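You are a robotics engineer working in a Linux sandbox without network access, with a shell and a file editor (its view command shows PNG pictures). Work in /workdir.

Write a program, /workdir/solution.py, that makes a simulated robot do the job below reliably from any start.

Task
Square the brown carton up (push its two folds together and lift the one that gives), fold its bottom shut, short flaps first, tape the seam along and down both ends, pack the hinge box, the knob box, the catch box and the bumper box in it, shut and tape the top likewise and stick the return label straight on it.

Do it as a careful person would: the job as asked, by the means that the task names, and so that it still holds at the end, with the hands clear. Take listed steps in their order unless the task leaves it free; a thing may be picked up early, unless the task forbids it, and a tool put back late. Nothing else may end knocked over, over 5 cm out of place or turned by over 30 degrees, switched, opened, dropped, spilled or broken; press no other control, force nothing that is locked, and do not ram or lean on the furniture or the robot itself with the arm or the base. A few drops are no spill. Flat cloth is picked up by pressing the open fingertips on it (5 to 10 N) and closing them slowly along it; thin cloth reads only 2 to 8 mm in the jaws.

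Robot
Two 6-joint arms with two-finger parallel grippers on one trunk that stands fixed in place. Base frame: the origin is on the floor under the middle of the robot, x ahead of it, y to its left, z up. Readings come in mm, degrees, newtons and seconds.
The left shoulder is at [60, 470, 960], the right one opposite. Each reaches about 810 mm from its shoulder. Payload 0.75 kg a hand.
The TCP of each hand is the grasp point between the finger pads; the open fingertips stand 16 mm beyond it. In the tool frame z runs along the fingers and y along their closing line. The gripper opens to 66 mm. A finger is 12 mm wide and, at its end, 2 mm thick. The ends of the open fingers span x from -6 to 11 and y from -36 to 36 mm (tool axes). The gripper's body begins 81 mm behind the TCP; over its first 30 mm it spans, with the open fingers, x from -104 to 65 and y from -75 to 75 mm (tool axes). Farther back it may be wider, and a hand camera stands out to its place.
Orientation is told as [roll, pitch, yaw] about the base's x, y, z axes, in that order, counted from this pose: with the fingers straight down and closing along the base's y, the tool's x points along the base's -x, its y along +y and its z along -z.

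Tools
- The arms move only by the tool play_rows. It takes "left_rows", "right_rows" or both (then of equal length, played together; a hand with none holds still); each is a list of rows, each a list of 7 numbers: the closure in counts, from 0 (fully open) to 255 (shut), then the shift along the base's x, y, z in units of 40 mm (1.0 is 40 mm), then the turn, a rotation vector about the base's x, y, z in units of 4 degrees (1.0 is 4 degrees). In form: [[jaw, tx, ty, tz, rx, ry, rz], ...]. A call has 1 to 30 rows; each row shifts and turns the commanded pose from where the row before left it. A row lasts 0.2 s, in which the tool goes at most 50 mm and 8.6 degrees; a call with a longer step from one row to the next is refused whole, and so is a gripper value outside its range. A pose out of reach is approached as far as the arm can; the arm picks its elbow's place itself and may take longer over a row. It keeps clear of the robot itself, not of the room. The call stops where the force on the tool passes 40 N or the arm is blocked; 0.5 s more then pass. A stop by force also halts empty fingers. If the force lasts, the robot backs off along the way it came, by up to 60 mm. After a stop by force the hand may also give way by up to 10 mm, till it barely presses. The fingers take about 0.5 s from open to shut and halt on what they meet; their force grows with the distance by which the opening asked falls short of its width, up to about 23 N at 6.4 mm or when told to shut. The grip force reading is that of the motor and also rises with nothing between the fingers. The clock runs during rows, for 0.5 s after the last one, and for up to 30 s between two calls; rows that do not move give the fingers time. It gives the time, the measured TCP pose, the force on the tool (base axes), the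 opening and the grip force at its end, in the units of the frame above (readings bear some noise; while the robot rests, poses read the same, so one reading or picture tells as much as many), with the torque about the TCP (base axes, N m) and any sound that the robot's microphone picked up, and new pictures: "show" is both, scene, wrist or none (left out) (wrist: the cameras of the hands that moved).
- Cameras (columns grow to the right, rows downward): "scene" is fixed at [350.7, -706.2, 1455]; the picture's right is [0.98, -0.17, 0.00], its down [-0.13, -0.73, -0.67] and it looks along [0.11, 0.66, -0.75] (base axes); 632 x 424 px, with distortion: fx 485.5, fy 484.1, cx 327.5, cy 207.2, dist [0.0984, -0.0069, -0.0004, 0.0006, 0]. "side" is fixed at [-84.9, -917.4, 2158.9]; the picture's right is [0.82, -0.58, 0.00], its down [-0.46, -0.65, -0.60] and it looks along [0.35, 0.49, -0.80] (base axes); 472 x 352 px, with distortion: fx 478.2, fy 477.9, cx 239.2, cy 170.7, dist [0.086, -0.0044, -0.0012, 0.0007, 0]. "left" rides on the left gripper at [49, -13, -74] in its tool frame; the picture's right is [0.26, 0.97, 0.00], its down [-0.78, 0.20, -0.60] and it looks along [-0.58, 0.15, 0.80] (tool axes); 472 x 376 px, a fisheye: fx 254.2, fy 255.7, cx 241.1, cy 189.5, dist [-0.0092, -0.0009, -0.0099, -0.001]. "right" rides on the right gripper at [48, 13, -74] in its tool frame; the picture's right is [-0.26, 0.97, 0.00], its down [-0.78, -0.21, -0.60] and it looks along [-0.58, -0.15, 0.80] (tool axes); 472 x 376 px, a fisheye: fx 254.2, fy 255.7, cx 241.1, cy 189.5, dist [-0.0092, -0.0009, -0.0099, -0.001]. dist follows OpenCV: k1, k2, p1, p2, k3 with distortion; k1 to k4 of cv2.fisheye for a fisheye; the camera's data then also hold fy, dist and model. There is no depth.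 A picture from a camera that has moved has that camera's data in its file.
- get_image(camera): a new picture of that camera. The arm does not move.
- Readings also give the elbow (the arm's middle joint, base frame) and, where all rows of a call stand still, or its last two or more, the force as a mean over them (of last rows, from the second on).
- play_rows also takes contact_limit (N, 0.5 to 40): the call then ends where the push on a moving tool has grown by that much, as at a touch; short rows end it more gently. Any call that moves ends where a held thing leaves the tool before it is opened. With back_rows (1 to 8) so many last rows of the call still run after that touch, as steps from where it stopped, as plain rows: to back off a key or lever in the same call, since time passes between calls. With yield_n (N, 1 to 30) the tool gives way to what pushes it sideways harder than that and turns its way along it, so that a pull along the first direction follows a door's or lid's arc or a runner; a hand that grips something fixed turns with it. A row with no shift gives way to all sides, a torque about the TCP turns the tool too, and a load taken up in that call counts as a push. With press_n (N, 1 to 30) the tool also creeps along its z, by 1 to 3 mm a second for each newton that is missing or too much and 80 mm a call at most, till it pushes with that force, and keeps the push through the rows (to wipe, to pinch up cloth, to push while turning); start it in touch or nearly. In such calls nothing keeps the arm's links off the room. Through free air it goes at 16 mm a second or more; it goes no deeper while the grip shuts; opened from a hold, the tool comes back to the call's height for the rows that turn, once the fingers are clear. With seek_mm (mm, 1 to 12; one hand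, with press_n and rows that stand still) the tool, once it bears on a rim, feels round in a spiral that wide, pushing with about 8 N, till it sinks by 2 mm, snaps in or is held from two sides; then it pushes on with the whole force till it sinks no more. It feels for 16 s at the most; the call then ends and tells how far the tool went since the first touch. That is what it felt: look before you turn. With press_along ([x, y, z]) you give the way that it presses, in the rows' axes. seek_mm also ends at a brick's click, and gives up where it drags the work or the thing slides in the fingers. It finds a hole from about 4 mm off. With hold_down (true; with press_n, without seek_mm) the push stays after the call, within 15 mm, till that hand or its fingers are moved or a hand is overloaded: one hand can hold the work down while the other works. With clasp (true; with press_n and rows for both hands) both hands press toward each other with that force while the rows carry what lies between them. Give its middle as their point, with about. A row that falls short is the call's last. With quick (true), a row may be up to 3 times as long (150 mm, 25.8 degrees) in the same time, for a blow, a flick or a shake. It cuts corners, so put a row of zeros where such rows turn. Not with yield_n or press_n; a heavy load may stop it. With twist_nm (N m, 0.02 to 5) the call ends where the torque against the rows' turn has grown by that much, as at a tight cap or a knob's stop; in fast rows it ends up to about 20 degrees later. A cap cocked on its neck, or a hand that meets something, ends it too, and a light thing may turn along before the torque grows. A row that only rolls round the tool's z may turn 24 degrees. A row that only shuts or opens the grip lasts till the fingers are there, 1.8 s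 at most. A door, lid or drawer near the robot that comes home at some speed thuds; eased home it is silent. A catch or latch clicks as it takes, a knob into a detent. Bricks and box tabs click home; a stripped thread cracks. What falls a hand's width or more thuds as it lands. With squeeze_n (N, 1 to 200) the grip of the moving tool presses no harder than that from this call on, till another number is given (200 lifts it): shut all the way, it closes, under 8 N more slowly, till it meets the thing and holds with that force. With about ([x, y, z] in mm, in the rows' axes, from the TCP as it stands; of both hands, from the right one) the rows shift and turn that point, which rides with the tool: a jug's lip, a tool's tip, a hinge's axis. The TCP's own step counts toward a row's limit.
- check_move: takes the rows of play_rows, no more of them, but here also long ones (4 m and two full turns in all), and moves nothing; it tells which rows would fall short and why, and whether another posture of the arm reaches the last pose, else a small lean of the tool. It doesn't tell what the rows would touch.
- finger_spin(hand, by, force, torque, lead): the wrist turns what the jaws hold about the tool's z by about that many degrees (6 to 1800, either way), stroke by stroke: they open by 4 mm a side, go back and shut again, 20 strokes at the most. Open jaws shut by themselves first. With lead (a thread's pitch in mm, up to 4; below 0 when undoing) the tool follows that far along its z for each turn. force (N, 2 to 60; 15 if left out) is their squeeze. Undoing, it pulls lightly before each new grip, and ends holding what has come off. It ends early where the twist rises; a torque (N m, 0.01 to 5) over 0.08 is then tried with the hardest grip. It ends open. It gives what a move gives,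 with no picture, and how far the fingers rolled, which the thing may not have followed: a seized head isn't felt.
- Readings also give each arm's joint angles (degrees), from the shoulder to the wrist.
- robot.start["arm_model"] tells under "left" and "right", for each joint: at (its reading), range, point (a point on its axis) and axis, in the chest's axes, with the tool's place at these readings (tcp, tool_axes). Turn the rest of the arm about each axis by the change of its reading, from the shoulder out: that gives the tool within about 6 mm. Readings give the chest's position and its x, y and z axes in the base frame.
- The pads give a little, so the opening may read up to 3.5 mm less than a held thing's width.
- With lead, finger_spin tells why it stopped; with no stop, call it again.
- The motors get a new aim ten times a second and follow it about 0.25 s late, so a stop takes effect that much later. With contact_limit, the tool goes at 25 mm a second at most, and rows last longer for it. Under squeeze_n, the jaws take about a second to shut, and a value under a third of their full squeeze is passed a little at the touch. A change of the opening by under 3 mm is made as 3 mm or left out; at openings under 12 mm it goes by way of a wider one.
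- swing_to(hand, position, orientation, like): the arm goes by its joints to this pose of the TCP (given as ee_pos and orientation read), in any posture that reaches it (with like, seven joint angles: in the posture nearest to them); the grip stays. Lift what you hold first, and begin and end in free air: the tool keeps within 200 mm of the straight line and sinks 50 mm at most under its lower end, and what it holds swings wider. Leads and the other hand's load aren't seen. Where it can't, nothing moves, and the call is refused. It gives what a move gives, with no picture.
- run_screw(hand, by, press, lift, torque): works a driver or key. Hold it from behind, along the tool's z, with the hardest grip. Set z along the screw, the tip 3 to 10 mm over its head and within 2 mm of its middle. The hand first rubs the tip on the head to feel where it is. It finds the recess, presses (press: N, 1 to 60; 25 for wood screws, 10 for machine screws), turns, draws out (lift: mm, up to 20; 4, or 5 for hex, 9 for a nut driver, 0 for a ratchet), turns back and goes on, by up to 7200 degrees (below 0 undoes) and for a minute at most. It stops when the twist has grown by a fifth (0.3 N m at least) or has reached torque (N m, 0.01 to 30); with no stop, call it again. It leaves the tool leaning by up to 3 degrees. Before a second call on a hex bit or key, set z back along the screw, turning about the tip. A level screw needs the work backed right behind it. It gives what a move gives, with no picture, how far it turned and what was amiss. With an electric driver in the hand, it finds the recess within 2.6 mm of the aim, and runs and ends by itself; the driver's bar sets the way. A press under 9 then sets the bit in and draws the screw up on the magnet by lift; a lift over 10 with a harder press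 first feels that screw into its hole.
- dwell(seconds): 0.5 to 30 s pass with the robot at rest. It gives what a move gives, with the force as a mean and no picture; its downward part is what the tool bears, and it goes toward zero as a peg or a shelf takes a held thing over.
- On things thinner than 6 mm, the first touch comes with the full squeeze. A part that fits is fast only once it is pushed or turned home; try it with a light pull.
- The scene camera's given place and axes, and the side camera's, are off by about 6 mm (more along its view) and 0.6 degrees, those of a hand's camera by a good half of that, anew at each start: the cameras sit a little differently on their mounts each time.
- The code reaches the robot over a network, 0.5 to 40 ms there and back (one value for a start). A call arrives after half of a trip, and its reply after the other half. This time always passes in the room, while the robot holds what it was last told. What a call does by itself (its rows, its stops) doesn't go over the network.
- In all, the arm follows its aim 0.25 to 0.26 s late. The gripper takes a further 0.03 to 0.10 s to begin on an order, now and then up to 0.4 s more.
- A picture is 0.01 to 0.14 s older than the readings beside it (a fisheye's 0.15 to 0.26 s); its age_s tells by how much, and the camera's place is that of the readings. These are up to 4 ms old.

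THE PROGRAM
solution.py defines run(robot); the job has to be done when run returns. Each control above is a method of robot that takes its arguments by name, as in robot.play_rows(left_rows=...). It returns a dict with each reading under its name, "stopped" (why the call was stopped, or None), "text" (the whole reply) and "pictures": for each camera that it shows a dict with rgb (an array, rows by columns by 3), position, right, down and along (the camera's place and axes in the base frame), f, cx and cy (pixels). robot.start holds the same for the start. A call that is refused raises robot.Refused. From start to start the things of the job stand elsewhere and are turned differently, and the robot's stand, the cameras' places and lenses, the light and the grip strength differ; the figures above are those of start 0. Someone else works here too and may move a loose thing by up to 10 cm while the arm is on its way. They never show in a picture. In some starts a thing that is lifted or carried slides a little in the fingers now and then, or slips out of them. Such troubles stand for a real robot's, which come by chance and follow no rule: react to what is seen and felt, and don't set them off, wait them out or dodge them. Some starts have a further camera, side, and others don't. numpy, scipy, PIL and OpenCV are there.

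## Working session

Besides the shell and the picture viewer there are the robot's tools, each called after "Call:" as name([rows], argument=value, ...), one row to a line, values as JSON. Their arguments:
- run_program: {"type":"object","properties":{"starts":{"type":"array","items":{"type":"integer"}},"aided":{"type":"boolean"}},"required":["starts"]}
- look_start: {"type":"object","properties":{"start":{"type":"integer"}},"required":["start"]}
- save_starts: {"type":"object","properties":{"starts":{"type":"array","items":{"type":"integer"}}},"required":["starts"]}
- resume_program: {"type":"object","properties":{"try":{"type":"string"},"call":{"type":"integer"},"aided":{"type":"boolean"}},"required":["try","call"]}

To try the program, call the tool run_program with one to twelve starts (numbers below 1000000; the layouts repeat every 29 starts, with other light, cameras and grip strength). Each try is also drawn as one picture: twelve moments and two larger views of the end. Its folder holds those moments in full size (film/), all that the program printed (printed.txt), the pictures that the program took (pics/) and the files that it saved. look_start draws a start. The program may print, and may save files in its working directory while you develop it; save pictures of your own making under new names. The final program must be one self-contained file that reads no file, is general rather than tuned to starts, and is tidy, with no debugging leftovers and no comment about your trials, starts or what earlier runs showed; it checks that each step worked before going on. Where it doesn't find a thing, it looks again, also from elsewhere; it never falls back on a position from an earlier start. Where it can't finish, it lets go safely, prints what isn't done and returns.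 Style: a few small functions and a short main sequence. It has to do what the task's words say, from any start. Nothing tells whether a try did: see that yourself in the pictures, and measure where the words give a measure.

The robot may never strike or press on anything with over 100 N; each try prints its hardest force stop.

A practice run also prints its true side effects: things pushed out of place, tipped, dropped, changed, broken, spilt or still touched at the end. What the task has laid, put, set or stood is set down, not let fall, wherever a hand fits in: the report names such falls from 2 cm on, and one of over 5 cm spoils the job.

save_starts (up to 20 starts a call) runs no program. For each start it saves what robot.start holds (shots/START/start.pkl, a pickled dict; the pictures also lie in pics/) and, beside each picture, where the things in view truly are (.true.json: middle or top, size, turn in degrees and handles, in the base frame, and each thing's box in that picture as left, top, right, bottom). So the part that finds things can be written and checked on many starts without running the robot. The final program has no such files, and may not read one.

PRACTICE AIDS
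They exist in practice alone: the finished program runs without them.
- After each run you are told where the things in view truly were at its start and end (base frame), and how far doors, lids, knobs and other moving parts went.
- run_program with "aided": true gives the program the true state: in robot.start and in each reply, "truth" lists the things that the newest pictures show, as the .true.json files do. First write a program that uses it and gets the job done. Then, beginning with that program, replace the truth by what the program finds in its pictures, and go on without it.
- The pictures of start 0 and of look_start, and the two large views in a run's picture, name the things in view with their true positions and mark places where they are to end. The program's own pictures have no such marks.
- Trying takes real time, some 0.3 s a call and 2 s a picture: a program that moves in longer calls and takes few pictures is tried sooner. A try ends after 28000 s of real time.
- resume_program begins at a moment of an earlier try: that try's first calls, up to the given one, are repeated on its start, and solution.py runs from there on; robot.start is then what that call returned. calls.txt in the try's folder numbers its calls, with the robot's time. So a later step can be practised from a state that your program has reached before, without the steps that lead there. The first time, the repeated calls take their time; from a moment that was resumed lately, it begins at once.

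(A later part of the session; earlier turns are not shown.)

```bash
cd /workdir; cat s/3rig.py s/4job.py s/5boxes.py
```

```text
# ---------------------------------------------------------------- moving and looking

class Hand:
    """One arm: its pose as read, the reading aimed at, and the command that should bring that reading about."""

    def __init__(self, name, calibration):
        self.name, self.calibration, self.jaw = name, calibration, OPEN

    def corrected(self, p, R, sign=1):
        return nudged(self.name, p, R, sign * self.calibration.of(self.name)[6:])

    @property
    def pose(self):
        return self.corrected(*self.reading)

    @property
    def aim(self):
        return self.corrected(*self.target)

    def tip(self, aside=0.0):
        p, R = self.pose
        return p + TIP * R[:, 2] + np.sign(R[2, 1]) * aside * R[:, 1]

    def read(self, reply, anew):
        R = Rotation.from_euler("xyz", reply[self.name + "_orientation"], degrees=True).as_matrix() @ tool(0, 0)
        self.reading, self.width = (vec(*reply[self.name + "_ee_pos"]), R), reply[self.name + "_gripper_width"]
        self.force = vec(*reply[self.name + "_contact_force"])
        if anew:
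            self.target, self.drift = self.reading, np.zeros(3)
            self.command = self.lead(*self.aim, self.jaw)

    def trim(self):
        """In free air, what the hand is off its aim goes into the next command."""
        self.command = (self.command[0] + self.reading[0] - self.target[0], *self.command[1:])

    def lead(self, p, R, jaw):
        """Makes the pose the hand's aim, and gives the command that allows for the joints' errors, sag and friction."""
        before, self.target, self.jaw = joints(self.name, *self.target), self.corrected(p, R, -1), jaw
        q = joints(self.name, *self.target)
        self.drift = np.clip(self.drift + (q - before)[:3] / 0.15, -1, 1)
        load = 6.6 * sin(q[1] + 11.3) + 4.0 * sin(q[1] + q[2])
        extra = vec(0.1, 0.28 + 0.06 * load, 0.42) * self.drift - vec(0, 0.25 + 0.11 * load, 0.45)
        return (*nudged(self.name, *self.target, np.r_[extra, 0, 0, 0]), jaw)


def split(poses, goals, length, angle):
    """Steps from the poses to the goals, as many for every hand, within a length, an angle and what shoulder and elbow do with ease."""
    n = 1
    for h in goals:
        (p, R), (p1, R1) = poses[h][:2], goals[h][:2]
        a, b = joints(h.name, p, R), joints(h.name, p1, R1)
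        n = int(np.ceil(max(n, np.linalg.norm(p1 - p) / length, np.linalg.norm(rotvec(R1 @ R.T)) / angle,
                            abs(b[1] - a[1]) / np.interp(b[1], (25, 55), (7, 4)), abs(b[2] - a[2]) / 9)))
    between = lambda a, b, k: (a[0] + k * (b[0] - a[0]), spun(k * rotvec(b[1] @ a[1].T)) @ a[1], b[2])
    return [{h: between(poses[h], goals[h], k / n) for h in goals} for k in range(1, n + 1)]


def flight(hand, goal, floor):
    """Way points that rise, cross joint by joint with all of the hand above the floor height, and come down on the goal."""
    lifted = lambda pose: within_reach(hand.name, *above(*pose[:2], floor))
    a, b = (joints(hand.name, *lifted(pose)) for pose in (hand.aim, goal))
    way = [lifted(posed(hand.name, a + (b - a) * k)) for k in np.linspace(0, 1, 7)]
    return way[:1] + [(*pose, *goal[2:]) for pose in way[1:]] + [goal]


class Rig:
    """The two arms and the cameras."""

    def __init__(self, robot):
        self.robot, self.calibration = robot, Calibration()
        self.left, self.right = self.hands = Hand("left", self.calibration), Hand("right", self.calibration)
        self.note(robot.start, True)
        self.first = [self.view(*item) for item in robot.start["pictures"].items()]
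        self.fixed = [view.camera for view in self.first if not view.read]

    def note(self, reply, anew=False):
        for hand in self.hands:
            hand.read(reply, anew)

    def view(self, camera, data):
        return View(camera, data, self.calibration, {hand.name: hand.reading for hand in self.hands}.get(camera))

    def look(self, *cameras):
        return [self.view(name, self.robot.get_image(camera=name)["pictures"][name]) for name in cameras]

    def move(self, paths, speed=150.0, spin=35.0, rest=0, **options):
        """The hands go through their way points (TCP, axes[, jaw]) together. Gives the sounds heard meanwhile."""
        paths = {h: [path] if isinstance(path, tuple) else path for h, path in paths.items()}
        steps, heard = [{h: h.command for h in paths}], ""
        for i in range(max(map(len, paths.values()))):
            goals = {h: (*path[min(i, len(path) - 1)], h.jaw)[:3] for h, path in paths.items()}
            for step in split({h: h.aim for h in paths}, goals, 0.2 * speed, 0.2 * spin):
                steps += split(steps[-1], {h: h.lead(*step[h]) for h in paths}, 49.0, 8.4)
        steps += steps[-1:] * rest
        for first in range(0, len(steps) - 1, 30):
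            part, rows = steps[first:first + 31], {}
            for h in paths:
                poses, h.command = [step[h] for step in part], part[-1][h]
                rows[h.name + "_rows"] = [[int(b[2]), *((b[0] - a[0]) / 40).tolist(), *(rotvec(b[1] @ a[1].T) / 4).tolist()]
                                          for a, b in zip(poses, poses[1:])]
            reply = self.robot.play_rows(**rows, **options)
            stop = reply["stopped"] or ("out of reach" if "out of reach" in reply["text"] else None)
            self.note(reply, bool(stop))
            if stop:
                raise Failed(f"a move was stopped: {stop}")
            heard += reply.get("heard") or ""
        return heard

    def settle(self, paths, speed=150.0, spin=35.0):
        """A move that comes to rest in free air."""
        self.move(paths, speed, spin, rest=2)
        for hand in paths:
            hand.trim()

    def fly(self, goals, floor=195):
        self.settle({h: flight(h, goal, floor) for h, goal in goals.items()}, 220, 42)

    def shift(self, hand, by, **options):
        p, R = hand.aim
        self.move({hand: (p + by, R)}, **options)

    def grip(self, hand, jaw, rest=2, **options):
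        self.move({hand: (*hand.aim, jaw)}, rest=rest, **options)

    def wait(self, seconds):
        self.note(self.robot.dwell(seconds=seconds))


def gaze(target, distance, azimuth, tilt, roll=0.0):
    """The hand's pose that has a target well in view of its camera, beside the fingers."""
    R = tool(azimuth, tilt, roll)
    return target - R @ vec(48 - distance * sin(15), 0, distance * cos(15) - 74), R


# ---------------------------------------------------------------- finding the things

# Pairs of looks at the table, for the left and the right hand: target x and y, distance, azimuth, tilt and roll.
SURVEY = [((600, 170, 340, -25, 12, 0), (450, 0, 380, 65, 32, -20)), ((430, 200, 360, -5, 15, -30), (440, -170, 360, 40, 8, 35)),
          ((430, -20, 370, -85, 22, -35), (470, -330, 380, -20, 20, -35)), ((440, -160, 380, -45, 32, 20), (520, -520, 400, -5, 0, 0))]
HOME = {"left": (vec(340, 300, 1020), tool(-35, 15)), "right": (vec(340, -380, 1020), tool(35, 15))}


class Job(Rig):
    """The robot, and what is known of the things on the table."""

    def __init__(self, robot):
        super().__init__(robot)
        self.boxes, self.carton, self.gun, self.feeder, self.table = {}, None, None, None, None

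    def things(self, *but):
        return [F for F in (*self.boxes.values(), self.carton, self.gun, self.feeder) if F not in but]

    def inside(self, points):
        """How far the points keep from the table's edge."""
        return min(cv2.pointPolygonTest(self.table, tuple(p[:2]), True) for p in points)

    def park(self, *hands):
        away = {h: (*HOME[h.name], OPEN) for h in hands if np.linalg.norm(h.aim[0] - HOME[h.name][0]) > 5}
        if away:
            self.fly(away)

    def look_round(self, aside=0.0):
        views = []
        for pair in SURVEY:
            self.fly({h: (*above(*gaze(vec(x, y + aside, TABLE), *rest), 195), OPEN) for h, (x, y, *rest) in zip(self.hands, pair)})
            views += self.look("left", "right")
        return views + self.look(*self.fixed)


def sure(fit, share=0.7, least=15):
    return fit.share > share and fit.agreed > least


def find_flat(views, near=None):
    guess, span = ((450, -250, -85), 300) if near is None else (near.pose, 130)
    fit = find(flat_carton, ["card"], guess, views, span, range(-45, 46, 10), reaches=(40, 30, 22, 14, 8, 5, 5))
    if sure(fit, 0.75, 80):
        fit.learn()
        return Frame(*fit.values, (372, 254, 13))


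def find_box(name, views, near=None):
    """A box as it lies: on its bottom or, after a fall, on a side or an end."""
    length, width, height = BOXES[name]
    guess, span = ((450, 60, 0), 340) if near is None else (near.pose, 130)
    best = None
    for size in ((length, width, height), (length, height, width), (width, height, length)):
        fit = find(box_shape(*size), BOX_PAINTS[name], guess, views, span, range(0, 180, 20))
        if best is None or fit.score > best[0].score:
            best = fit, size
        if sure(fit, 0.85):
            break
    if sure(best[0]):
        if len(views) > 2:
            best[0].learn()
        return Frame(*best[0].values, best[1])


def find_gun(views, near=None):
    guess, span = ((500, -560, 15), 260) if near is None else (near.pose, 130)
    fit = find(lying_gun, ["blue"], guess, views, span, range(-72, 73, 12))
    if sure(fit):
        return Frame(*fit.values, (307, 125, 58))


def find_feeder(views, near=None):
    guess, span = ((600, 170, -90), 260) if near is None else (near.moved(0, -26).pose, 130)
    fit = find(label_shape, ["white"], guess, views, span, range(-45, 46, 15), hiding=())
    if sure(fit, 0.3, 20):
        return Frame(*fit.values).moved(0, 26, (120, 122, 75))


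def find_table(views):
    """The outline of the table's top."""
    grid = np.dstack([*np.mgrid[150:800:5, -900:600:5], np.full((130, 300), TABLE)])
    seen = sum(sample(view.shows(["table"]), view.pixels(grid)) > 0 for view in views)
    return cv2.convexHull(np.float32(grid[cv2.morphologyEx(np.uint8(seen > 1), cv2.MORPH_OPEN, np.ones((7, 7))) > 0][:, :2]))


def survey(job):
    """Looks the table over with both hands, which also calibrates them, till everything is found."""
    for aside in (0, 60, -60):
        views = job.look_round(aside) + [view for view in job.first if view.read and not aside]
        job.carton = find_flat(views)
        job.boxes = {name: find_box(name, views) for name in BOXES}
        job.carton, job.gun, job.feeder = find_flat(views, job.carton), find_gun(views), find_feeder(views)
        if None not in job.things():
            job.table = find_table(views)
            return
    raise Failed("not all things were found on the table")


# ---------------------------------------------------------------- carrying boxes

def grasp(box, flip, tilt, lean=0.0, ahead=0.0, floor=0.0):
    """The hand astride a box, which it takes across its width near the top, with the fingers tilted along its length."""
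    way, height = heading(box.yaw + flip), max(box.size[2] - 17, 7 + 0.3 * abs(lean))
    return at_tip(box.at(0, 0, floor + height) + (ahead + 14 * sin(tilt)) * way, turn(way, lean) @ tool(box.yaw + flip, tilt))


def raised(pose, by):
    return (pose[0] + by * UP, *pose[1:])


def drawn_back(pose, by):
    return (pose[0] - by * pose[1][:, 2], *pose[1:])


def merit(hand, pose, things):
    """How easy a pose is for the arm, and how clear of the table and the things."""
    points = cloud(*pose)
    return 2 * min(slack(hand.name, *pose), 10) + min(clearance(points, things), points[:len(BODY), 2].min() - TABLE, 12)


def free_places(job, name):
    """The best free places for a box on the left part of the table, with their worth."""
    box = job.boxes[name]
    others = [F.moved(0, 0, F.size + (0, 30, 0)) for F in job.things(box)]

    def worth(F):
        points = F.moved(0, 0, F.size + (0, 10, 0)).footprint()
        least = points[:, 1].min()
        wish = 2 * min(least - 130, 0) + 0.03 * min(least, 230) - 0.01 * F.c[0] + 3 * abs(F.u[1])
        return 2 * min(clearance(points, others), 8) + 2 * min(job.inside(points[[0, 4, -5, -1]]) - 8, 0) + wish
    places = [Frame(x, y, yaw, box.size) for x in range(290, 590, 15) for y in range(160, 360, 10) for yaw in (-90, -45, 0)]
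    return sorted(((worth(F), F) for F in places), key=lambda place: -place[0])[:40]


def plan_carry(job, name, places):
    """The merit of the left hand's best way to carry a box to one of the places, that place, and the grasps at both ends."""
    hand, box, things = job.left, job.boxes[name], job.things(job.boxes[name])
    holds = [(flip, tilt, lean) for flip in (0, 180) for tilt in (0, 12, 24, 36) for lean in (0, -8, 8)]
    holds = sorted(((merit(hand, grasp(box, *h), things) - 0.1 * h[1] - 0.4 * abs(h[2]), h) for h in holds), key=lambda h: -h[0])[:5]
    plans = [(first + worth + merit(hand, grasp(F, flip, *h[1:]), things), F, grasp(box, *h), grasp(F, flip, *h[1:]))
             for first, h in holds for worth, F in places for flip in (0, 180)]
    return max(plans, key=lambda plan: plan[0])


def hover(job, hand, pose, floor):
    """Brings the hand to where its camera sees what it would grasp at this pose, and gives that picture."""
    job.fly({hand: (*within_reach(hand.name, *above(*drawn_back(pose, 135), 75)), OPEN)}, floor)
    return job.look(hand.name)


def search(job, finder):
    """Looks for a thing that isn't where it was."""
    for aside in (0, 60):
        found = finder(job.look_round(aside))
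        if found:
            job.park(*job.hands)
            return found
    raise Failed("a thing is no longer to be found")


def holding(hand, width):
    return width - 7 < hand.width < width + 4


def pick_box(job, hand, name, pose_for, floor):
    """Looks at a box from above its grasp, and takes it. False if it lies elsewhere or wasn't caught."""
    before = job.boxes[name]
    box = find_box(name, hover(job, hand, pose_for(before), floor), before)
    job.boxes[name] = box or search(job, lambda views: find_box(name, views))
    if not box or np.linalg.norm(box.c - before.c) > 25 or abs(wrap(box.yaw - before.yaw, 0, 180)) > 15 or any(box.size != before.size):
        return False
    pose = pose_for(Frame(*box.pose[:2], wrap(box.yaw, before.yaw, 180), box.size))
    job.settle({hand: within_reach(hand.name, *raised(pose, 45))})
    job.move({hand: pose}, speed=70)
    job.grip(hand, SHUT)
    if not holding(hand, box.size[1]):
        job.grip(hand, OPEN)
    job.move({hand: within_reach(hand.name, *raised(pose, 65))}, speed=100)
    return holding(hand, box.size[1])


def carry(job, name, places):
    """The left hand takes a box to one of the places, which a function gives."""
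    hand = job.left
    job.park(job.right)
    for _ in range(8):
        before = job.boxes[name]
        _, place, taken, put = plan_carry(job, name, places())
        follow = lambda F: (F.at(*before.of(taken[0])), turn(UP, F.yaw - before.yaw) @ taken[1])
        if slack("left", *taken) < 6:
            draw_nearer(job, name)
        elif pick_box(job, hand, name, follow, 90 + job.carton.size[2]):
            job.fly({hand: within_reach(hand.name, *raised(put, 55))}, 105)
            if holding(hand, before.size[1]):
                job.move({hand: raised(put, -1)}, speed=70)
                job.grip(hand, OPEN)
                job.move({hand: within_reach(hand.name, *raised(put, 50))})
                job.boxes[name] = place
                return
    raise Failed(f"the {name} box could not be moved")


def pressing(hand, track):
    """The hand's easiest way along a track for its shut fingertips."""
    ways = [[at_tip(p, tool(bearing(p - SHOULDER[hand.name]), tilt), SHUT) for p in track] for tilt in (0, 12, 24, 36, 44)]
    return max(ways, key=lambda way: min(ease(hand.name, way), 12))


def drag(job, tracks):
    """Presses one hand or both on a thing, and slides it over the table along their tracks."""
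    ways = {h: pressing(h, track) for h, track in tracks.items()}
    job.park(*set(job.hands) - set(ways))
    job.fly({h: raised(way[0], 35) for h, way in ways.items()}, 110)
    job.move({h: raised(way[0], 1) for h, way in ways.items()}, speed=80)
    job.move(ways, speed=60, rest=2, press_n=6, press_along=[0, 0, -1])
    job.settle({h: raised(way[-1], 45) for h, way in ways.items()})


def draw_nearer(job, name):
    """Slides a box along a free way towards the left arm."""
    box = job.boxes[name]
    after = lambda by: Frame(*(box.pose + by), box.size)
    room = lambda by: min(clearance(after(k * by).footprint(), job.things(box)) for k in (0.3, 0.6, 1, 1.2))
    by = max((90 * heading(a) for a in range(60, 220, 10)), key=lambda by: min(room(by), 15) + min(job.inside([box.c + by]), 70)
             - 0.2 * np.linalg.norm(box.c + by - SHOULDER["left"]))
    track = box.at(0, 0, box.size[2]) + np.outer((0, 1), by)
    drag(job, {max(job.hands, key=lambda h: ease(h.name, pressing(h, track))): track})
    job.park(*job.hands)
    job.fly({job.left: gaze(box.c + by, 380, bearing(box.c + by - SHOULDER["left"]), 30)})
    job.boxes[name] = find_box(name, job.look("left"), after(by)) or search(job, lambda views: find_box(name, views))


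def make_room(job):
    """Moves the boxes that lie where the carton is handled to the left, the easiest first."""
    for _ in BOXES:
        names = [name for name, box in job.boxes.items() if box.footprint()[:, 1].min() < 120]
        if names:
            name = max(names, key=lambda n: plan_carry(job, n, free_places(job, n))[0] + 0.02 * job.boxes[n].c[1])
            carry(job, name, lambda: free_places(job, name))
```

```bash
cd /workdir; cat s/6carton.py s/7flaps.py s/8tape.py; cat mk.sh last.sh; cat d/hooks.py
```

```text
# ---------------------------------------------------------------- squaring the carton

def wedging(F, lean, w=-137, z=0):
    """The shut left fingers at the flat carton's near edge, where the lower layer stands out a little."""
    return at_tip(F.at(-60, w, z), tool(F.yaw + 90, 43, 90) @ turn((0, 1, 0), -lean), SHUT)


def lifting(F, twist, tilt, roll):
    """The right hand's lower finger beside the right fold, against it, on the arc that this fold makes, and away again."""
    arc = [(33 + 142 * cos(a), 2 + 142 * sin(a)) for a in (0, 12, 25, 40, 55, 70, 85, 100, 115, 125, 135)]
    return [at_tip(F.at(s, -62, z), tool(F.yaw + 180 - twist, tilt, roll), OPEN, aside=-33) for s, z in [(201, 0), *arc, (15, 168), (115, 180)]]


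def plan_square(job, F):
    """The merit of squaring the carton at this place, and the best lean of the left hand and way of the right."""
    things = job.things(job.carton)
    left = max((merit(job.left, wedging(F, lean, -125, 0), things) - 0.1 * abs(lean - 15), lean) for lean in (10, 20, 30))
    ways = [(lifting(F, twist, tilt, roll), 0.1 * abs(twist - 20) + 0.2 * abs(tilt - 40)) for twist in (20, 40, 0) for tilt in (40, 32) for roll in (90, -90)]
    right = max(((min(merit(job.right, way[0], things), 12 + 2 * ease("right", way[:12:5])) - cost, way) for way, cost in ways), key=lambda w: w[0])
    room = gap(F.moved(-25, 5, F.size + (50, 10, 0)), things)
    firm = job.inside([F.at(-60, -137, 0), F.at(201, -62, 0)])
    behind = max(632, job.table[..., 0].min() + 385) - F.footprint()[:, 0].max()
    return min(left[0], right[0], 15 + room, 10 + firm, 25 + behind), left[1], right[1]


def turning(A, B):
    return [[A.towards(B, k).at(s, w, 10) for k in np.linspace(0, 1, 4)] for s, w in ((-155, -45), (140, 0))]


def plan_slide(job, goal):
    """The merit of the best place to which the right hand slides the flat carton before both turn it to the goal, and that place."""
    F, things = job.carton, job.things(job.carton)

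    def worth(via):
        room = min(gap(a.towards(b, k), things) for a, b in ((F, via), (via, goal)) for k in (0.3, 0.5, 0.7, 0.9))
        return min(room, 15) + 3 * min(ease("left", pressing(job.left, turning(via, goal)[0][:1])), 4) - 5 * (via is not F)
    vias = [Frame(*goal.at(s, w, 0)[:2], F.yaw, F.size) for s in (-50, -25, 0, 25) for w in (-50, -25, 0)]
    return max(((worth(via), via) for via in [F] + vias), key=lambda plan: plan[0])


def see_flat(job, near):
    job.fly({job.right: (*gaze(near.c, 360, bearing(near.c - SHOULDER["right"]), 10), OPEN)})
    job.carton = find_flat(job.look("right", *job.fixed), near) or search(job, find_flat)


def bring_round(job):
    """Slides and turns the flat carton to where both hands can work on it."""
    places = [Frame(x, y, yaw, job.carton.size) for x in range(430, 500, 15) for y in range(-300, -50, 25) for yaw in (-102, -110, -118)]
    best, goal = max(((min(plan_square(job, F)[0], 25) - 0.01 * np.linalg.norm(F.pose - (450, -170, -105)), F) for F in places), key=lambda p: p[0])
    for tries in range(7):
        F = job.carton
        if plan_square(job, F)[0] > best - 6 - 2 * tries:
            return
        via = plan_slide(job, goal)[1]
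        if np.linalg.norm(via.c - F.c) > 15:
            drag(job, {job.right: [F.at(0, 0, 11), via.at(0, 0, 11)]})
        else:
            via = goal
            drag(job, dict(zip(job.hands, turning(F, goal))))
            job.park(job.left)
        see_flat(job, via)
    raise Failed("the flat carton could not be brought within reach")


def touch(job, poses):
    """How much higher than reckoned each hand meets the table at its pose."""
    job.settle({h: raised(pose, 7) for h, pose in poses.items()}, 80)
    job.move({h: h.aim for h in poses}, rest=9, press_n=3, press_along=[0, 0, -1])
    heights = {h: h.pose[0][2] - pose[0][2] for h, pose in poses.items()}
    job.settle({h: raised(pose, heights[h] + 12) for h, pose in poses.items()}, 80)
    return heights


def square(job):
    """The left hand holds the lower layer down, while the right pushes the other fold towards it and lifts that till the creases have set."""
    left, right = job.hands
    _, lean, way = plan_square(job, job.carton)
    job.fly({left: raised(wedging(job.carton, lean), 130), right: raised(way[0], 130)}, 110)
    before, F = job.carton, find_flat(job.look("left", "right"), job.carton)
    if not F or np.linalg.norm(F.pose - before.pose) > 15:
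        raise Failed("the flat carton has moved")
    job.carton, (_, lean, way) = F, plan_square(job, F)
    heights = touch(job, {left: wedging(F, lean), right: way[0]})
    way, edge = [raised(pose, heights[right]) for pose in way], lambda w, z: wedging(F, lean, w, heights[left] + z)
    job.move({left: edge(-137, 6), right: raised(way[0], 4)}, speed=40, rest=1)
    tell(job, 'lev', F); say('   heights', fm(heights.values(), 1))
    job.move({left: edge(-114, 6)}, speed=40, rest=1)
    tell(job, 'in', F, 'l')
    job.move({left: pushing("left", edge(-114, 3.5), 2 * F.v - 10 * UP)}, speed=20, rest=2)
    tell(job, 'pressed %.1f' % (left.tip()[2] - TABLE - heights[left]), F, 'l')
    if not 1.2 < left.tip()[2] - TABLE - heights[left] < 6.5:
        raise Failed("the left fingers missed the carton's lower layer")
    job.move({right: [raised(way[0], 1), *way[1:4]]}, speed=45, rest=1)
    tell(job, '25', F)
    job.carton = F.moved(-75, 10, (227, 254, 157))
    job.move({right: way[4:12]}, speed=100)
    job.wait(12)
    tell(job, '135', F)
    job.move({right: way[12:]})
    job.move({left: [edge(-118, 12), edge(-150, 30), edge(-160, 120)]})
    tell(job, 'off', F)


# ---------------------------------------------------------------- standing the carton up

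def find_lying(views, near, end):
    """The squared carton on its front wall, with its far end this far from the middle of its walls."""
    fit = find(lambda x, y, yaw, angle: lying_carton(x, y, yaw, angle, end), CARD, (*near.pose, 90), views, 130, range(-40, 41, 10), (8,))
    if sure(fit, 0.75, 40) and abs(fit.values[3] - 90) < 15:
        return Frame(*fit.values[:3], (227, 254, 157))


def find_upright(views, near, top, *states):
    """The standing carton, whose upper flaps (near, far, both ends) are about as in one of the states."""
    fit = max((find(upright_carton, CARD, (*near.pose, 0, top, *state), views, 130, range(-40, 41, 10), (1.5, 1, 10, 10, 10), tries=1)
               for state in states), key=lambda fit: fit.score)
    if sure(fit, 0.7, 40):
        F = Frame(*fit.values[:2], fit.values[2] + fit.values[3] / 2, (227, 157, top))
        F.flaps = fit.values[5:]
        return F


def view_carton(job, height):
    """Pictures of the carton from its left end and from its near side."""
    point = job.carton.at(0, 0, height - 60)
    job.fly({job.left: (*gaze(point, 370, -50, 35), OPEN), job.right: (*gaze(point, 370, 45, 28), OPEN)}, height + 40)
    return job.look("left", "right", *job.fixed)


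def see_upright(job, top, *states):
    for _ in range(2):
        found = find_upright(view_carton(job, top + 76), job.carton, top, *states)
        if found:
            job.carton = found
            return found
        job.carton = job.carton.towards(job.spot, 1)
    raise Failed("the carton is not seen standing")


def work_spot(job):
    """Where both hands reach all of the standing carton, with room behind it to lay it down."""
    def worth(F):
        room, firm = gap(F.moved(0, 25, (250, 220, 0)), job.things(job.carton)), job.inside([F.at(-113, -78, 0)])
        return min(room, 10) + min(firm + 15, 0) - 0.1 * np.linalg.norm(F.pose - (400, -95, -45)) - 0.3 * max(np.linalg.norm(F.c - SHOULDER["left"]) - 705, 0)
    return max((Frame(x, y, -45, (227, 157, 0)) for x in range(350, 451, 10) for y in range(-175, -60, 10)), key=worth)


def swinging(A, B, twist, dip, length):
    """The right hand takes the lying carton by its upper near flap, lets it hang, and stands it at B; it then is that long under the fingers."""
    def at(share, w, z, down, jaw=SHUT):
        F = A.towards(B, share)
        return F.at(5, w, z), turn(F.u, -down) @ tool(F.yaw + 90 + twist, 90, -90), jaw
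    hang, before = np.hypot(length, 150), at(0, -112, 160, dip, OPEN)
    return [drawn_back(before, 55), before, at(0, -110, 180, dip), at(0, -98, 210, dip + 5), at(0, -75, min(250, hang + 10), dip + 18),
            at(0.15, -45, hang + 14, 60), at(0.55, -20, hang + 24, 68), at(1, -8, hang + 24, 76), at(1, -8, hang - 2, 76),
            at(1, 28, (hang + length) / 2 + 2, 76), at(1, 66, length - 2, 76)]


def plan_stand(A, B, length):
    ways = [(swinging(A, B, twist, dip, length), 0.2 * abs(dip - 25) + 0.1 * abs(twist - 10)) for twist in range(-20, 31, 10) for dip in (20, 30, 40)]
    return max(ways, key=lambda way: min(ease("right", way[0]), 15) - way[1])[0]


def stand_up(job, end):
    """Stands the lying carton on its far end, which is this far from the middle of its walls."""
    hand, length = job.right, 111 + end
    job.carton = find_lying(view_carton(job, 157), job.carton, end)
    way = plan_stand(job.carton, job.spot, length)
    job.park(job.left)
    job.fly({hand: way[0]}, 175)
    job.move({hand: way[1]}, speed=80)
    job.move({hand: way[2]}, speed=40, rest=2)
    tell(job, 'pinched', job.carton, 'r')
    job.move({hand: way[3:8]}, speed=110)
    job.move({hand: way[8:]}, speed=70)
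    job.grip(hand, jaw_for(33))
    job.settle({hand: drawn_back(hand.aim, 55)})
    job.carton = job.spot


# ---------------------------------------------------------------- folding the flaps

def fold_short_flaps(job, top, squeeze, seconds):
    """Each hand pushes a short flap over, and then squeezes it against its wall between the fingers till the crease has set."""
    F, ends = job.carton, dict(zip(job.hands, (-1, 1)))
    axes = {h: max((tool(F.yaw + 90 + 90 * end, 20, roll) for roll in (90, -90)), key=lambda R: -abs(joints(h.name, F.at(110 * end, 0, top), R)[5]))
            for h, end in ends.items()}

    def at(h, inwards, up, width=66):
        return at_tip(F.at(ends[h] * (109 - inwards), 0, top - 4 + up), axes[h], jaw_for(width), aside=width / 2)
    both = lambda *points: {h: [at(h, *p) for p in points] for h in ends}
    job.fly({h: at(h, -35, 55) for h in ends}, top + 95)
    job.move(both((-3, 55), (16, 52), (37, 41), (48, 20), (49, 3), (45, -15), (40, -35, 62)), speed=70)
    tell(job, 'over', F)
    job.move(both(*squeeze), speed=40, rest=3, squeeze_n=6)
    job.wait(seconds)
    tell(job, 'held', F)
    job.settle(both((38, -35), (42, -15), (42, 5), (22, 38), (-35, 60)), 100)
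    job.move({h: h.aim for h in ends}, rest=1, squeeze_n=200)


def on_flap(F, hand, angle, radius, force=0.0):
    """The shut fingertips on the outside of the far (left hand) or near (right hand) long flap, bent in by an angle."""
    side, R = (1, tool(F.yaw - 45, 45)) if hand.name == "left" else (-1, tool(F.yaw + 90, 38))
    along, into = cos(angle) * UP - side * sin(angle) * F.v, -sin(angle) * UP - side * cos(angle) * F.v
    return pushing(hand.name, at_tip(F.at(0, side * 76.5, F.size[2]) + radius * along - 4 * into, R, SHUT), force * into)


def fold_long_flaps(job, top):
    """Both hands push the long flaps over together, and hold them down till the creases have set."""
    F = job.carton
    both = lambda *points: {h: [on_flap(F, h, *p) for p in points] for h in job.hands}
    job.fly({h: on_flap(F, h, -20, 66) for h in job.hands}, top + 95)
    job.move(both((0, 60, 0), (10, 60, 4), (25, 60, 6), (45, 58, 6.5), (65, 54, 7), (80, 48, 8), (91, 48, 8)), speed=60)
    job.wait(7)
    tell(job, 'held', F)
    job.settle(both((80, 50, 5), (60, 56), (40, 66), (25, 95)), 100)


# ---------------------------------------------------------------- taping

def gun_grasp(gun, raised_by=0.0, tilt=8.0, clear=0.0):
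    """The right hand on the tape gun's handle, which is raised by an angle while the gun's nose stays in its place on the table."""
    return gun.at(150 - 243 * cos(raised_by), -17, 33 + 243 * sin(raised_by) - 29 * sin(raised_by) ** 2 + clear), tool(gun.yaw, tilt)


def gun_axes(F, pitch):
    """The gun's axes when it hangs along the seam, with its handle leaning ahead by pitch."""
    return turn(F.v, pitch) @ np.column_stack([-UP, -F.u, F.v])


def see_held_gun(job, held):
    """How the gun sits in the fingers now."""
    (view,), (p, R) = job.look("right"), job.right.pose

    def shifted(slide, across, swing, pitch):
        G = held[1] @ spun(vec(0, swing, pitch))
        return G @ (held[0] @ held[1] + (slide, 0, across)), G
    fit = Fit(lambda *by: p + (shifted(*by)[0] + HANDLE @ shifted(*by)[1].T) @ R.T, np.zeros(4), (15, 15, 8, 6),
              [view], [view.shows(["blue"])], (50, 40, 30, 20, 14, 8, 8, 5, 5))
    say('   held', fm(fit.values, 1), '%.2f/%d' % (fit.share, fit.agreed), fm(shifted(*fit.values)[0]))
    return shifted(*fit.values)


def take_gun(job):
    """Takes the gun by its handle, and eases the grip for a moment so that it hangs straight down. Gives how it is held."""
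    hand, F = job.right, job.carton
    job.gun = find_gun(hover(job, hand, gun_grasp(job.gun), F.size[2] + 70), job.gun)
    pose, R = gun_grasp(job.gun), tool(F.yaw + 90, 48)
    job.settle({hand: raised(pose, 50)})
    job.move({hand: pose}, speed=80)
    job.grip(hand, SHUT)
    job.move({hand: [(pose[0] + 120 * UP + 30 * job.gun.u, pose[1]), raised(pose, 300), (vec(380, -420, 1140), R)]}, speed=120, spin=30)
    job.grip(hand, SHUT, rest=12, squeeze_n=6)
    job.grip(hand, SHUT, rest=5, squeeze_n=200)
    G = R.T @ gun_axes(F, 0)
    return see_held_gun(job, (G @ (247, -33.3, 10), G))


def rolling(F, held, s, z, pitch, ahead=0.0, down=0.0, w=0.0):
    """The right hand's way point that has the roller at s and z from the middle of the carton's top, and presses it ahead and down."""
    G, roller, force = gun_axes(F, pitch), F.at(s, w, F.size[2] + z), ahead * F.u - down * UP
    R = G @ held[1].T
    p = roller - R @ held[0]
    torque = np.cross(roller - p, force) + np.cross(G @ (125, 22, 0), 3.5 * UP)
    return pushing("right", (p, turn(F.v, 0.004 * torque @ F.v) @ R), force + 3.5 * UP, torque)


def bracing(F, s, w, z, jaw, force=0.0, twist=45):
    return pushing("left", at_tip(F.at(s, w, F.size[2] + z), tool(F.yaw - twist, 50), jaw), -force * UP)


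def roll(job, held, *points, speed=45):
    """Moves the roller through the points, and tells whether tape was heard to unroll."""
    heard = job.move({job.right: [rolling(job.carton, held, *point) for point in points]}, speed, 25, rest=1)
    gun_look(job, fm(points[-1], 1))
    if "snap" in heard:
        raise Failed("the tape broke")
    return "rip" in heard


def tack(job, held, s, z, to, pitch, forces):
    """Rolls a short way on an end wall, harder each time, till the tape takes. Gives that force."""
    for force in forces:
        if roll(job, held, (s, z, pitch, np.sign(force)), (s, z, pitch, force), (s, to, pitch, force)):
            return force
    raise Failed("the tape does not stick")


def lay_tape(job, held):
    """While the left hand holds the flaps down, the gun rolls up the left wall, along the seam and down the right wall, and cuts."""
    F, (left, right) = job.carton, job.hands
    job.fly({left: bracing(F, 60, 0, 70, OPEN, 0, 30)}, F.size[2] + 60)
    job.move({left: [bracing(F, 60, 0, 30, OPEN, 3, 35), bracing(F, 60, 0, 5, OPEN, 12)]}, speed=60)
    round_the_end = [(-60, 10, 0, 0, 0, -190), (-165, 0, -5, 0, 0, -130), (-165, -20, -10), (-145, -60, -12)]
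    job.settle({right: [rolling(F, held, *point) for point in round_the_end]}, 130, 25)
    held = see_held_gun(job, held)
    force = tack(job, held, -126, -64, -48, -12, (6, 8, 10)) + 1.5
    taken = [roll(job, held, (-126, -34, -12, force))]
    lifted = F.of(right.pose[0] + gun_axes(F, -12) @ held[1].T @ held[0])[2] - F.size[2] + 34
    taken.append(roll(job, held, (-126, -8 - lifted, -12, force)))
    roll(job, held, (-126, -6, -10, 0.5), (-124, 12, -5, 0.5), (-106, 20, 2), (-102, 15, 5, 0.7, 9))
    taken.append(roll(job, held, (-74, 15, 6, 1.2, 10)))
    job.move({left: [bracing(F, 60, 0, 22, OPEN), bracing(F, 40, 70, 25, SHUT, 0, 55), bracing(F, 0, 58, 20, SHUT, 0, 55)]}, speed=80)
    job.move({left: bracing(F, 0, 58, 5, SHUT, 15, 55)}, speed=50)
    taken.append(roll(job, held, (90, 15, 10, 1.2, 10), speed=60))
    roll(job, held, (110, 15, 12, 1.2, 9), (124, 12, 15, 0.7, 3), (140, 5, 20), (144, -5, 50), (142, -16, 88))
    force = tack(job, held, 126, -16, -30, 88, (-7, -10, -13))
    taken.append(roll(job, held, (126, -56, 88, force, 0.7)))
    job.move({right: [rolling(F, held, *point) for point in ((142, -54, 87), (160, -35, 60), (190, 30, 20), (190, 40, 0, 0, 0, -100))]}, 70, 25)
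    job.move({left: bracing(F, 0, 58, 50, SHUT, 0, 55)})
    if not all(taken):
        raise Failed("the tape missed a stretch")


def put_gun(job):
    """Sets the gun's nose on the table where it was, and lays the handle down."""
    hand = job.right
    job.settle({hand: [gun_grasp(job.gun, 75, 48, 70), gun_grasp(job.gun, 68, 70, 40)]}, 120, 25)
    job.move({hand: [gun_grasp(job.gun, *step) for step in ((62, 68), (50, 56), (35, 42), (20, 28), (8, 16), (0, 10))]}, 90, 25)
    job.grip(hand, OPEN)
    job.shift(hand, 90 * UP)
#!/bin/bash
# mk.sh e/X.py [try call]   (try: 068 or 068_start6)
cd /workdir; cat s/[0-9]*.py d/dev.py d/hooks.py "$1" > solution.py
if [ -n "$2" ]; then echo "RESUME = '$(base64 -w0 $(ls runs/$2*/ck_$3.bin | head -1))'" >> solution.py; fi
python3 -m py_compile solution.py
#!/bin/bash
# last.sh [n]: show the n last runs
cd /workdir; i=0; for D in $(ls -d runs/* | tail -${1:-1}); do i=$((i+1)); echo "== $D $(date +%T)"; [ -f $D/log.txt ] && cut -c1-${W:-190} $D/log.txt; grep -A12 Traceback $D/printed.txt | tail -8 | cut -c1-200; ln -sfn /workdir/$D/pics /workdir/P;  ln -sfn /workdir/$D/pics /workdir/P$i; done
def _flat():
    t = KNOWN['back wall']; u = unit(np.cross(UP, t['axis'])); u *= -np.sign(u[1]); c = vec(*t['centre']) - 75 * u
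    return vec(*c[:2], bearing(u))
def _obj(n):
    t = KNOWN.get(n); return t and vec(*t.get('centre', t.get('top'))[:2], t['yaw'])
FINDS = [0]
_find = find
def find(*a, **k):
    f = _find(*a, **k); LAST['fit'] = f
    return f
def hook_find(name, truth):
    if name not in globals(): return
    f = globals()[name]
    def w(*a, **k):
        FINDS[0] += 1; blob = dumps((name, a, k, NOW)); r = f(*a, **k); fit = LAST['fit']
        open(f'find_{CALLS[0]}_{FINDS[0]}.bin', 'wb').write(blob)
        try: t = truth(*a)
        except Exception: t = None
        F = r[0] if isinstance(r, tuple) else r
        d = None if t is None or F is None else F.pose - t
        if d is not None: d[2] = wrap(d[2], 0, 180)
        if F is None or d is None or name not in QUIET or abs(d).max() > 9 or fit.share < 0.8:
            say(f'  #{CALLS[0]}_{FINDS[0]}', name[5:], a[0] if isinstance(a[0], str) else '', F and fm(F.pose), 'err', d is not None and fm(d), '%.2f/%d' % (fit.share, fit.agreed), fm(fit.values[3:]))
        return r
    globals()[name] = w
QUIET = {'find_box', 'find_gun'}
hook_find('find_flat', lambda *a: _flat())
hook_find('find_box', lambda n, *a: _obj(n + ' box'))
hook_find('find_gun', lambda *a: _obj('blue tape gun'))
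hook_find('find_feeder', lambda *a: Frame(*_obj('return label')).moved(0, 26).pose)
def tell(job, tag, F=None, hands='lr'):
    s = f'   {tag} #{CALLS[0]}'
    for h in job.hands:
        if h.name[0] in hands:
            o = (lambda p: F.of(p)) if F else (lambda p: p); z = o(np.zeros(3))
            s += f' {h.name[0]}: tip {fm(o(h.tip()))} e {fm(o(h.pose[0] - h.aim[0]) - z)} F {fm(o(h.force) - z)} w{h.width:.0f} |'
    say(s, state())
def boxes(tag=''):
    say('   ', tag, *[f"{n[0]}:{fm(t['centre'])} y{t['yaw']:.0f}" + (f" t{t['tilt']}" if t['tilt'] else '') for n in BOXES for t in [NOW.get(n + ' box')] if t])
_pick = pick_box
def pick_box(job, hand, name, *a):
    r = _pick(job, hand, name, *a); t = NOW.get(name + ' box')
    say(f'  #{CALLS[0]} pick', hand.name[0], name, r, 'w%.1f' % hand.width, t and ('in tool', fm((vec(*t['centre']) - hand.pose[0]) @ hand.pose[1]), 't', t['tilt'])); return r
watch('survey', 'carry', 'draw_nearer', 'make_room')
def _lying(*a):
    t = KNOWN['brown carton']; return vec(*t['centre'][:2], t['yaw'])
hook_find('find_lying', _lying)
watch('bring_round', 'square', 'stand_up')
def _upright(*a):
    T = NOW
    for p, q in (('left wall', 'right wall'),):
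        if p in T and q in T:
            p, q = vec(*T[p]['centre']), vec(*T[q]['centre']); return vec(*((p + q) / 2)[:2], bearing(q - p))
    t = KNOWN['inside']; return vec(*t['top'][:2], t['yaw'])
hook_find('find_upright', _upright)
watch('fold_short_flaps', 'fold_long_flaps')
from scipy.spatial import cKDTree
def _arm(name, p, R, jaw=0):
    q = joints(name, p, R); e = SHOULDER[name] + 305.9 * (sin(q[1] + 11.3) * heading(q[0]) + cos(q[1] + 11.3) * UP); w = p - 200 * R[:, 2]
    fore = np.array([w + k * (e - w) + 28 * d for k in np.linspace(0, 1, 10) for d in np.r_[np.eye(3), -np.eye(3)]])
    return np.vstack([p + np.vstack([BODY, FINGERS - np.sign(FINGERS[:, 1:2]) * vec(0, 33 * jaw / 255, 0)]) @ R.T, fore])
_move = Rig.move
def _checked(job, paths, *a, **k):
    P = {h: paths.get(h, (*h.aim, h.jaw)) for h in job.hands}; P = {h: [w] if isinstance(w, tuple) else w for h, w in P.items()}; least = (99, 0); sl = (99, 0, 0)
    for i in range(max(map(len, P.values()))):
        W = {h: (*w[min(i, len(w) - 1)], h.jaw)[:3] for h, w in P.items()}
        A, B = (_arm(h.name, *W[h]) for h in job.hands); least = min(least, (int(cKDTree(A).query(B)[0].min()), i))
        sl = min(sl, *((int(slack(h.name, *W[h])), h.name[0], i) for h in paths))
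    if least[0] < 18 or sl[0] < 1: say(f'  #{CALLS[0] + 1} !! hands', least, 'slack', sl)
    return _move(job, paths, *a, **k)
Rig.move = _checked
from scipy.optimize import least_squares
def gun_true(job):
    g = NOW.get('blue tape gun')
    if not g: return None
    c, h = vec(*g['centre']), vec(*g['handles'][0]); y = job.right.pose[1][:, 1] * LAST.get('gy', -1)
    def res(r):
        G = Rotation.from_rotvec(r).as_matrix(); ext = np.abs(G[2]) @ vec(307, 125, 58)
        return np.r_[G @ vec(-93.5, -17.5, 0) - (h - c), 10 * (G[:, 1] - y), np.degrees(np.arccos(G[2, 2])) - g['tilt'], 0.5 * (ext - (g['foot_top_z'][1] - g['foot_top_z'][0]))]
    x = unit(c - h); y0 = unit(y - (y @ x) * x)
    G = Rotation.from_rotvec(least_squares(res, Rotation.from_matrix(np.column_stack([x, y0, np.cross(x, y0)]) @ turn(UP, -10.6)).as_rotvec()).x).as_matrix()
    return c + G @ vec(141.5, -51, 0), G
def gun_tell(job, tag=''):
    LAST['gy'] = np.sign(tool(0, 0)[:, 1] @ vec(0, 1, 0)); g = gun_true(job); F = job.carton
    if not g: return say('   ', tag, 'no gun')
    try: T = _upright(); T = Frame(*T[:2], wrap(T[2], -45, 180))
    except Exception: T = F
    B = np.array([T.u, T.v, UP]); x, z = B @ g[1][:, 0], B @ g[1][:, 2]; p, R = job.right.pose
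    say(f'   {tag} #{CALLS[0]} roller', fm(T.of(g[0]) - F.size[2] * UP), 'pitch %.0f side %.0f yaw %.0f' % (np.degrees(np.arctan2(-x[0], -x[2])), np.degrees(np.arcsin(z[2])), np.degrees(np.arctan2(-z[0], z[1]))),
        'in hand', fm((g[0] - p) @ R), 'F', fm(B @ job.right.force), 'w%.1f' % job.right.width, state().split(' carton')[0], fm(T.pose - F.pose))
watch('take_gun', 'put_gun', 'tape')
DETAIL = [0]
def gun_look(job, tag):
    if DETAIL[0]: job.look('right'); gun_tell(job, tag)
watch('lay_tape')
```

```bash
cd /workdir; cat d/dev.py; cat vis.py; ls e | tail -20; ls -t e | head -3; cat e/$(ls -t e | head -1); cat mont.py
```

```text
# ================================================================ dev only
import builtins, json, pickle, io, base64, zlib, time, sys
np.set_printoptions(precision=0, suppress=True, linewidth=200)
def say(*a):
    with open('log.txt', 'a') as f: builtins.print(*a, file=f)
print = lambda *a: (say(*a), builtins.print(*a))
def fm(v, d=0): return ','.join(f'{x:.{d}f}' for x in v)
CALLS, NOW, KNOWN, LAST, RESUME = [0], {}, {}, {}, None
def take_truth(r):
    if 'truth' in r:
        NOW.clear(); NOW.update({t['name'].replace('brown carton ', ''): t for t in r['truth']}); KNOWN.update(NOW)
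class Spy:
    def __init__(s, robot): s._r = robot; s.start = robot.start; s.Refused = robot.Refused; take_truth(robot.start)
    def __getattr__(s, n):
        f = getattr(s._r, n)
        def g(**k):
            r = f(**k); CALLS[0] += 1; take_truth(r); LAST.update(r)
            fr = sys._getframe(1); where = []
            while fr and len(where) < 3:
                c = fr.f_code
                if c.co_filename == g.__code__.co_filename and c.co_name not in ('move', 'look', '<listcomp>', 'w', 'fly', 'shift', 'grip', 'wait', '<lambda>', '_checked', 'settle'): where.append(f'{c.co_name}:{fr.f_lineno - c.co_firstlineno}')
                fr = fr.f_back
            if r.get('stopped'): say(f'  #{CALLS[0]} STOP', where[:2], str(r['stopped'])[:130])
            extra = {key: str(r[key])[:200] for key in r if not key.startswith(('left_', 'right_', 'chest', 'left joints', 'right joints', 'stop')) and key not in ('taken', 'text', 'time_s', 'truth', 'pictures')}
            if extra: say(f'  #{CALLS[0]}', where[0], extra)
            if 'out of reach' in r.get('text', '') and n == 'play_rows': say('  REACH', where[:2], r['left_joint angles'], r['right_joint angles'])
            rig = LAST.get('rig')
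            with open('truth.jsonl', 'a') as fh:
                fh.write(json.dumps({'call': CALLS[0], 'fn': n, 'where': where, 'cam': k.get('camera'), 'hands': [a[0] for a in k if a.endswith('_rows')], 'stopped': r.get('stopped'), 'heard': r.get('heard'), 'truth': r.get('truth'),
                    **({'cal': rig.calibration.errors[:2, 6:].tolist(), 'target': [h.target[0].tolist() for h in rig.hands]} if rig else {}),
                    **{a: r[a] for a in r if a.endswith(('ee_pos', 'orientation', 'angles', 'force', 'width', 'torque', 'time_s'))}}) + '\n')
            return r
        return g
class Pk(pickle.Pickler):
    def persistent_id(s, o):
        if isinstance(o, Spy): return 'robot'
        if isinstance(o, type) and globals().get(o.__name__) is o and o.__module__ == Frame.__module__: return o.__name__
def dumps(o):
    b = io.BytesIO(); Pk(b, 4).dump(o); return zlib.compress(b.getvalue(), 1)
def loads(b, robot=None):
    u = type('U', (pickle.Unpickler,), {'persistent_load': lambda s, n: robot if n == 'robot' else globals()[n]})
    return u(io.BytesIO(zlib.decompress(b))).load()
View.__getstate__ = lambda s: {k: v for k, v in s.__dict__.items() if k != 'rgb'}
View.__setstate__ = lambda s, d: (s.__dict__.update(d), setattr(s, 'rgb', np.float32(d['data']['rgb'])))[0]
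def mark(rig, tag):
    first, rig.first = rig.first, []
    open(f'ck_{CALLS[0]}.bin', 'wb').write(dumps((rig, CALLS[0], KNOWN))); rig.first = first
    say(f'[{tag}] #{CALLS[0]} t={LAST.get("time_s", 0):.0f}', state())
def state(T=None):
    T = NOW if T is None else T; s = ''
    for n in sorted(T):
        t = T[n]
        if 'now' in t and abs(t['now']) > 1.5 and n != 'back wall' and not (n == 'right wall' and 'left wall' in T): s += ' ' + ''.join(w[0] for w in n.replace('back', 'K').split()) + f"={t['now']:.0f}"
    for n in ('brown carton', 'inside'):
        if n in T: t = T[n]; s += f" {n[-6:]}:{fm(t.get('centre', t.get('top')))} y{t['yaw']:.0f}" + (f" t{t['tilt']}" if t.get('tilt') else '')
    return s
def begin(robot):
    spy = Spy(robot)
    if RESUME:
        rig, CALLS[0], known = loads(base64.b64decode(RESUME), spy); KNOWN.update({**known, **NOW})
    else: rig = globals().get('Job', Rig)(spy)
    LAST['rig'] = rig
    return rig
def watch(*names):
    for name in names:
        def wrapper(f, name=name):
            def w(rig, *a, **k):
                try: return f(rig, *a, **k)
                except Failed as e: say('  FAILED', name, e); raise
                finally: mark(rig, name + ''.join(' ' + x for x in a if isinstance(x, str)))
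            return w
        if name in globals(): globals()[name] = wrapper(globals()[name])
import glob,json,pickle,time
exec(''.join(open(f).read() for f in sorted(glob.glob('/workdir/s/[0-8]*.py'))))
from geo import loadpic,start
from geo import truth as shot_truth
np.set_printoptions(precision=1,suppress=True,linewidth=200)
CAM={'left':vec(49,-13,-74),'right':vec(48,13,-74)}
CAX={'left':np.array([[.26,.97,0],[-.78,.2,-.6],[-.58,.15,.8]]),'right':np.array([[-.26,.97,0],[-.78,-.21,-.6],[-.58,-.15,.8]])}
def as_view(n,c,cal):
    c={k:(np.array(x) if isinstance(x,list) else x) for k,x in c.items()}; read=None
    if n in CAM:
        U,_,Vt=np.linalg.svd(np.array([c[k] for k in ('right','down','along')]).T@CAX[n]); R=U@Vt; read=(c['position']-R@CAM[n],R)
    return View(n,c,cal,read)
def load(f,cal): return as_view(f[:-4].split('_')[-1],loadpic(f),cal)
COL=np.uint8([(0,128,128),(30,30,30),(170,120,70),(255,120,0),(255,255,0),(255,0,0),(0,0,255),(0,200,0),(100,130,30),(255,255,255)])
def draw(v,faces,errors=None,paint=False,k=1.5,crop=None):
    im=cv2.resize(COL[v.paint] if paint else np.uint8(v.rgb),None,fx=k,fy=k,interpolation=cv2.INTER_NEAREST if paint else cv2.INTER_CUBIC)
    if faces is not None:
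        px=v.pixels(rim(faces),errors).reshape(-1,2)
        for p in px:
            if abs(p).max()<2000: cv2.circle(im,(int((p[0]+.5)*k),int((p[1]+.5)*k)),1 if k>1.2 else 0,(255,0,255),-1)
        if crop:
            c=np.clip(np.median(px,0)*k-crop/2,0,np.maximum(vec(*im.shape[1::-1])-crop,0)).astype(int); im=im[c[1]:c[1]+crop,c[0]:c[0]+crop]
    return im
def sheet(ims,cols,f='v/a.png'):
    h=max(i.shape[0] for i in ims); w=max(i.shape[1] for i in ims); out=np.zeros((h*-(-len(ims)//cols),w*cols,3),np.uint8)
    for n,i in enumerate(ims): out[n//cols*h:n//cols*h+i.shape[0],n%cols*w:n%cols*w+i.shape[1]]=i
    cv2.imwrite(f,out[:,:,::-1])
def true_flat(T):
    t=T['brown carton back wall']; u=unit(np.cross(UP,t['axis'])); u*=-np.sign(u[1]); c=vec(*t['centre'])-75*u; return vec(*c[:2],bearing(u))
_p=print
exec(open('/workdir/d/dev.py').read()); print=_p; say=_p
np.set_printoptions(precision=1,suppress=True,linewidth=200)
def survey_data(s,run='068'):
    V,K=loads(open(f'/workdir/runs/{run}_start{s}/views.bin','rb').read()); return V,{**shot_truth(s),**K}
a1.py
a2.py
a3.py
a4.py
a5.py
a6.py
a7.py
a8.py
b1.py
b2.py
b1.py
b2.py
a8.py
def run(robot):
    job = begin(robot); job.park(job.left); held = take_gun(job); L, R = job.hands; F = job.carton
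    gun_tell(job)
    def go(*ws, speed=45, rest=1, **k):
        h = job.move({R: [rolling(F, held, *w) for w in ws]}, speed=speed, spin=25, rest=rest, **k); job.look('right'); gun_tell(job, fm(ws[-1], 1)); return h
    def risen(z, pitch):
        G = gun_axes(F, pitch); return R.pose[0][2] + (G @ held[1].T @ held[0])[2] - TABLE - F.size[2] - z
    job.fly({L: bracing(F, 60, 0, 70, OPEN, 0, 30)}, F.size[2] + 60)
    job.move({L: [bracing(F, 60, 0, 30, OPEN, 3, 35), bracing(F, 60, 0, 5, OPEN, 12)]}, speed=60, rest=1); tell(job, 'braced', F, 'l')
    go((-60, 10, 0, 0, 0, -190), (-165, 0, -5, 0, 0, -130), (-165, -30, -10), (-145, -64, -12), speed=130, rest=2); R.trim()
    job.held = held = see_held_gun(job, held); mark(job, 'hover')
    for f in (6, 8, 10):
        if 'rip' in go((-126, -66, -12, 1), (-126, -66, -12, f), (-126, -50, -12, f)): break
    f += 1.5
    go((-126, -35, -12, f)); up = risen(-35, -12); say('up', up); go((-126, -8 - up, -12, f)); say('up', risen(-8, -12))
    go((-126, -6, -10, 0.5)); go((-124, 12, -5, 0.5), (-106, 20, 2, 0))
    go((-102, 15, 5, 0.5, 9)); go((-70, 15, 6, 0.5, 10))
    job.move({L: [bracing(F, 60, 0, 22, OPEN), bracing(F, 40, 70, 25, SHUT, 0, 55), bracing(F, 0, 58, 20, SHUT, 0, 55)]}, speed=80)
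    job.move({L: bracing(F, 0, 58, 5, SHUT, 13, 55)}, speed=50, rest=1); tell(job, 'aside', F, 'l')
    go((90, 15, 10, 0.5, 10), speed=60)
    go((112, 15, 12, 0.5, 9), (124, 12, 15, 0.5, 3), (138, 5, 20)); go((142, -5, 50), (140, -15, 88), rest=2); see_held_gun(job, held); say('up', risen(-15, 88))
    go((126, -15, 88, -7)); go((126, -58, 88, -7)); job.look('scene')
    go((140, -56, 87), (160, -35, 60), (190, 30, 20)); job.look('scene')
    job.move({L: bracing(F, 0, 58, 30, SHUT, 0, 55)}); job.fly({L: (*gaze(F.at(-113, 0, 150), 300, -50, 45), OPEN)}, 220); job.look('left'); mark(job, 'taped')
import sys,cv2,numpy as np,glob
# mont.py out cols scale files...   (hand pictures are turned upright)
out,cols,sc=sys.argv[1],int(sys.argv[2]),float(sys.argv[3]); fs=sys.argv[4:]
ims=[]
for f in fs:
    im=cv2.imread(f)
    if im is None: continue
    if 'left' in f.split('/')[-1] or 'right' in f.split('/')[-1]: im=cv2.rotate(im,cv2.ROTATE_180)
    im=cv2.resize(im,None,fx=sc,fy=sc,interpolation=cv2.INTER_CUBIC if sc>1 else cv2.INTER_AREA)
    cv2.putText(im,f.split('/')[-1][:-4],(3,14),0,0.5,(0,0,0),3);cv2.putText(im,f.split('/')[-1][:-4],(3,14),0,0.5,(0,255,255),1)
    ims.append(im)
H=max(i.shape[0] for i in ims);W=max(i.shape[1] for i in ims)
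ims=[cv2.copyMakeBorder(i,0,H-i.shape[0],0,W-i.shape[1],0) for i in ims]
while len(ims)%cols: ims.append(ims[0]*0)
cv2.imwrite(out,np.vstack([np.hstack(ims[i:i+cols]) for i in range(0,len(ims),cols)]))
```

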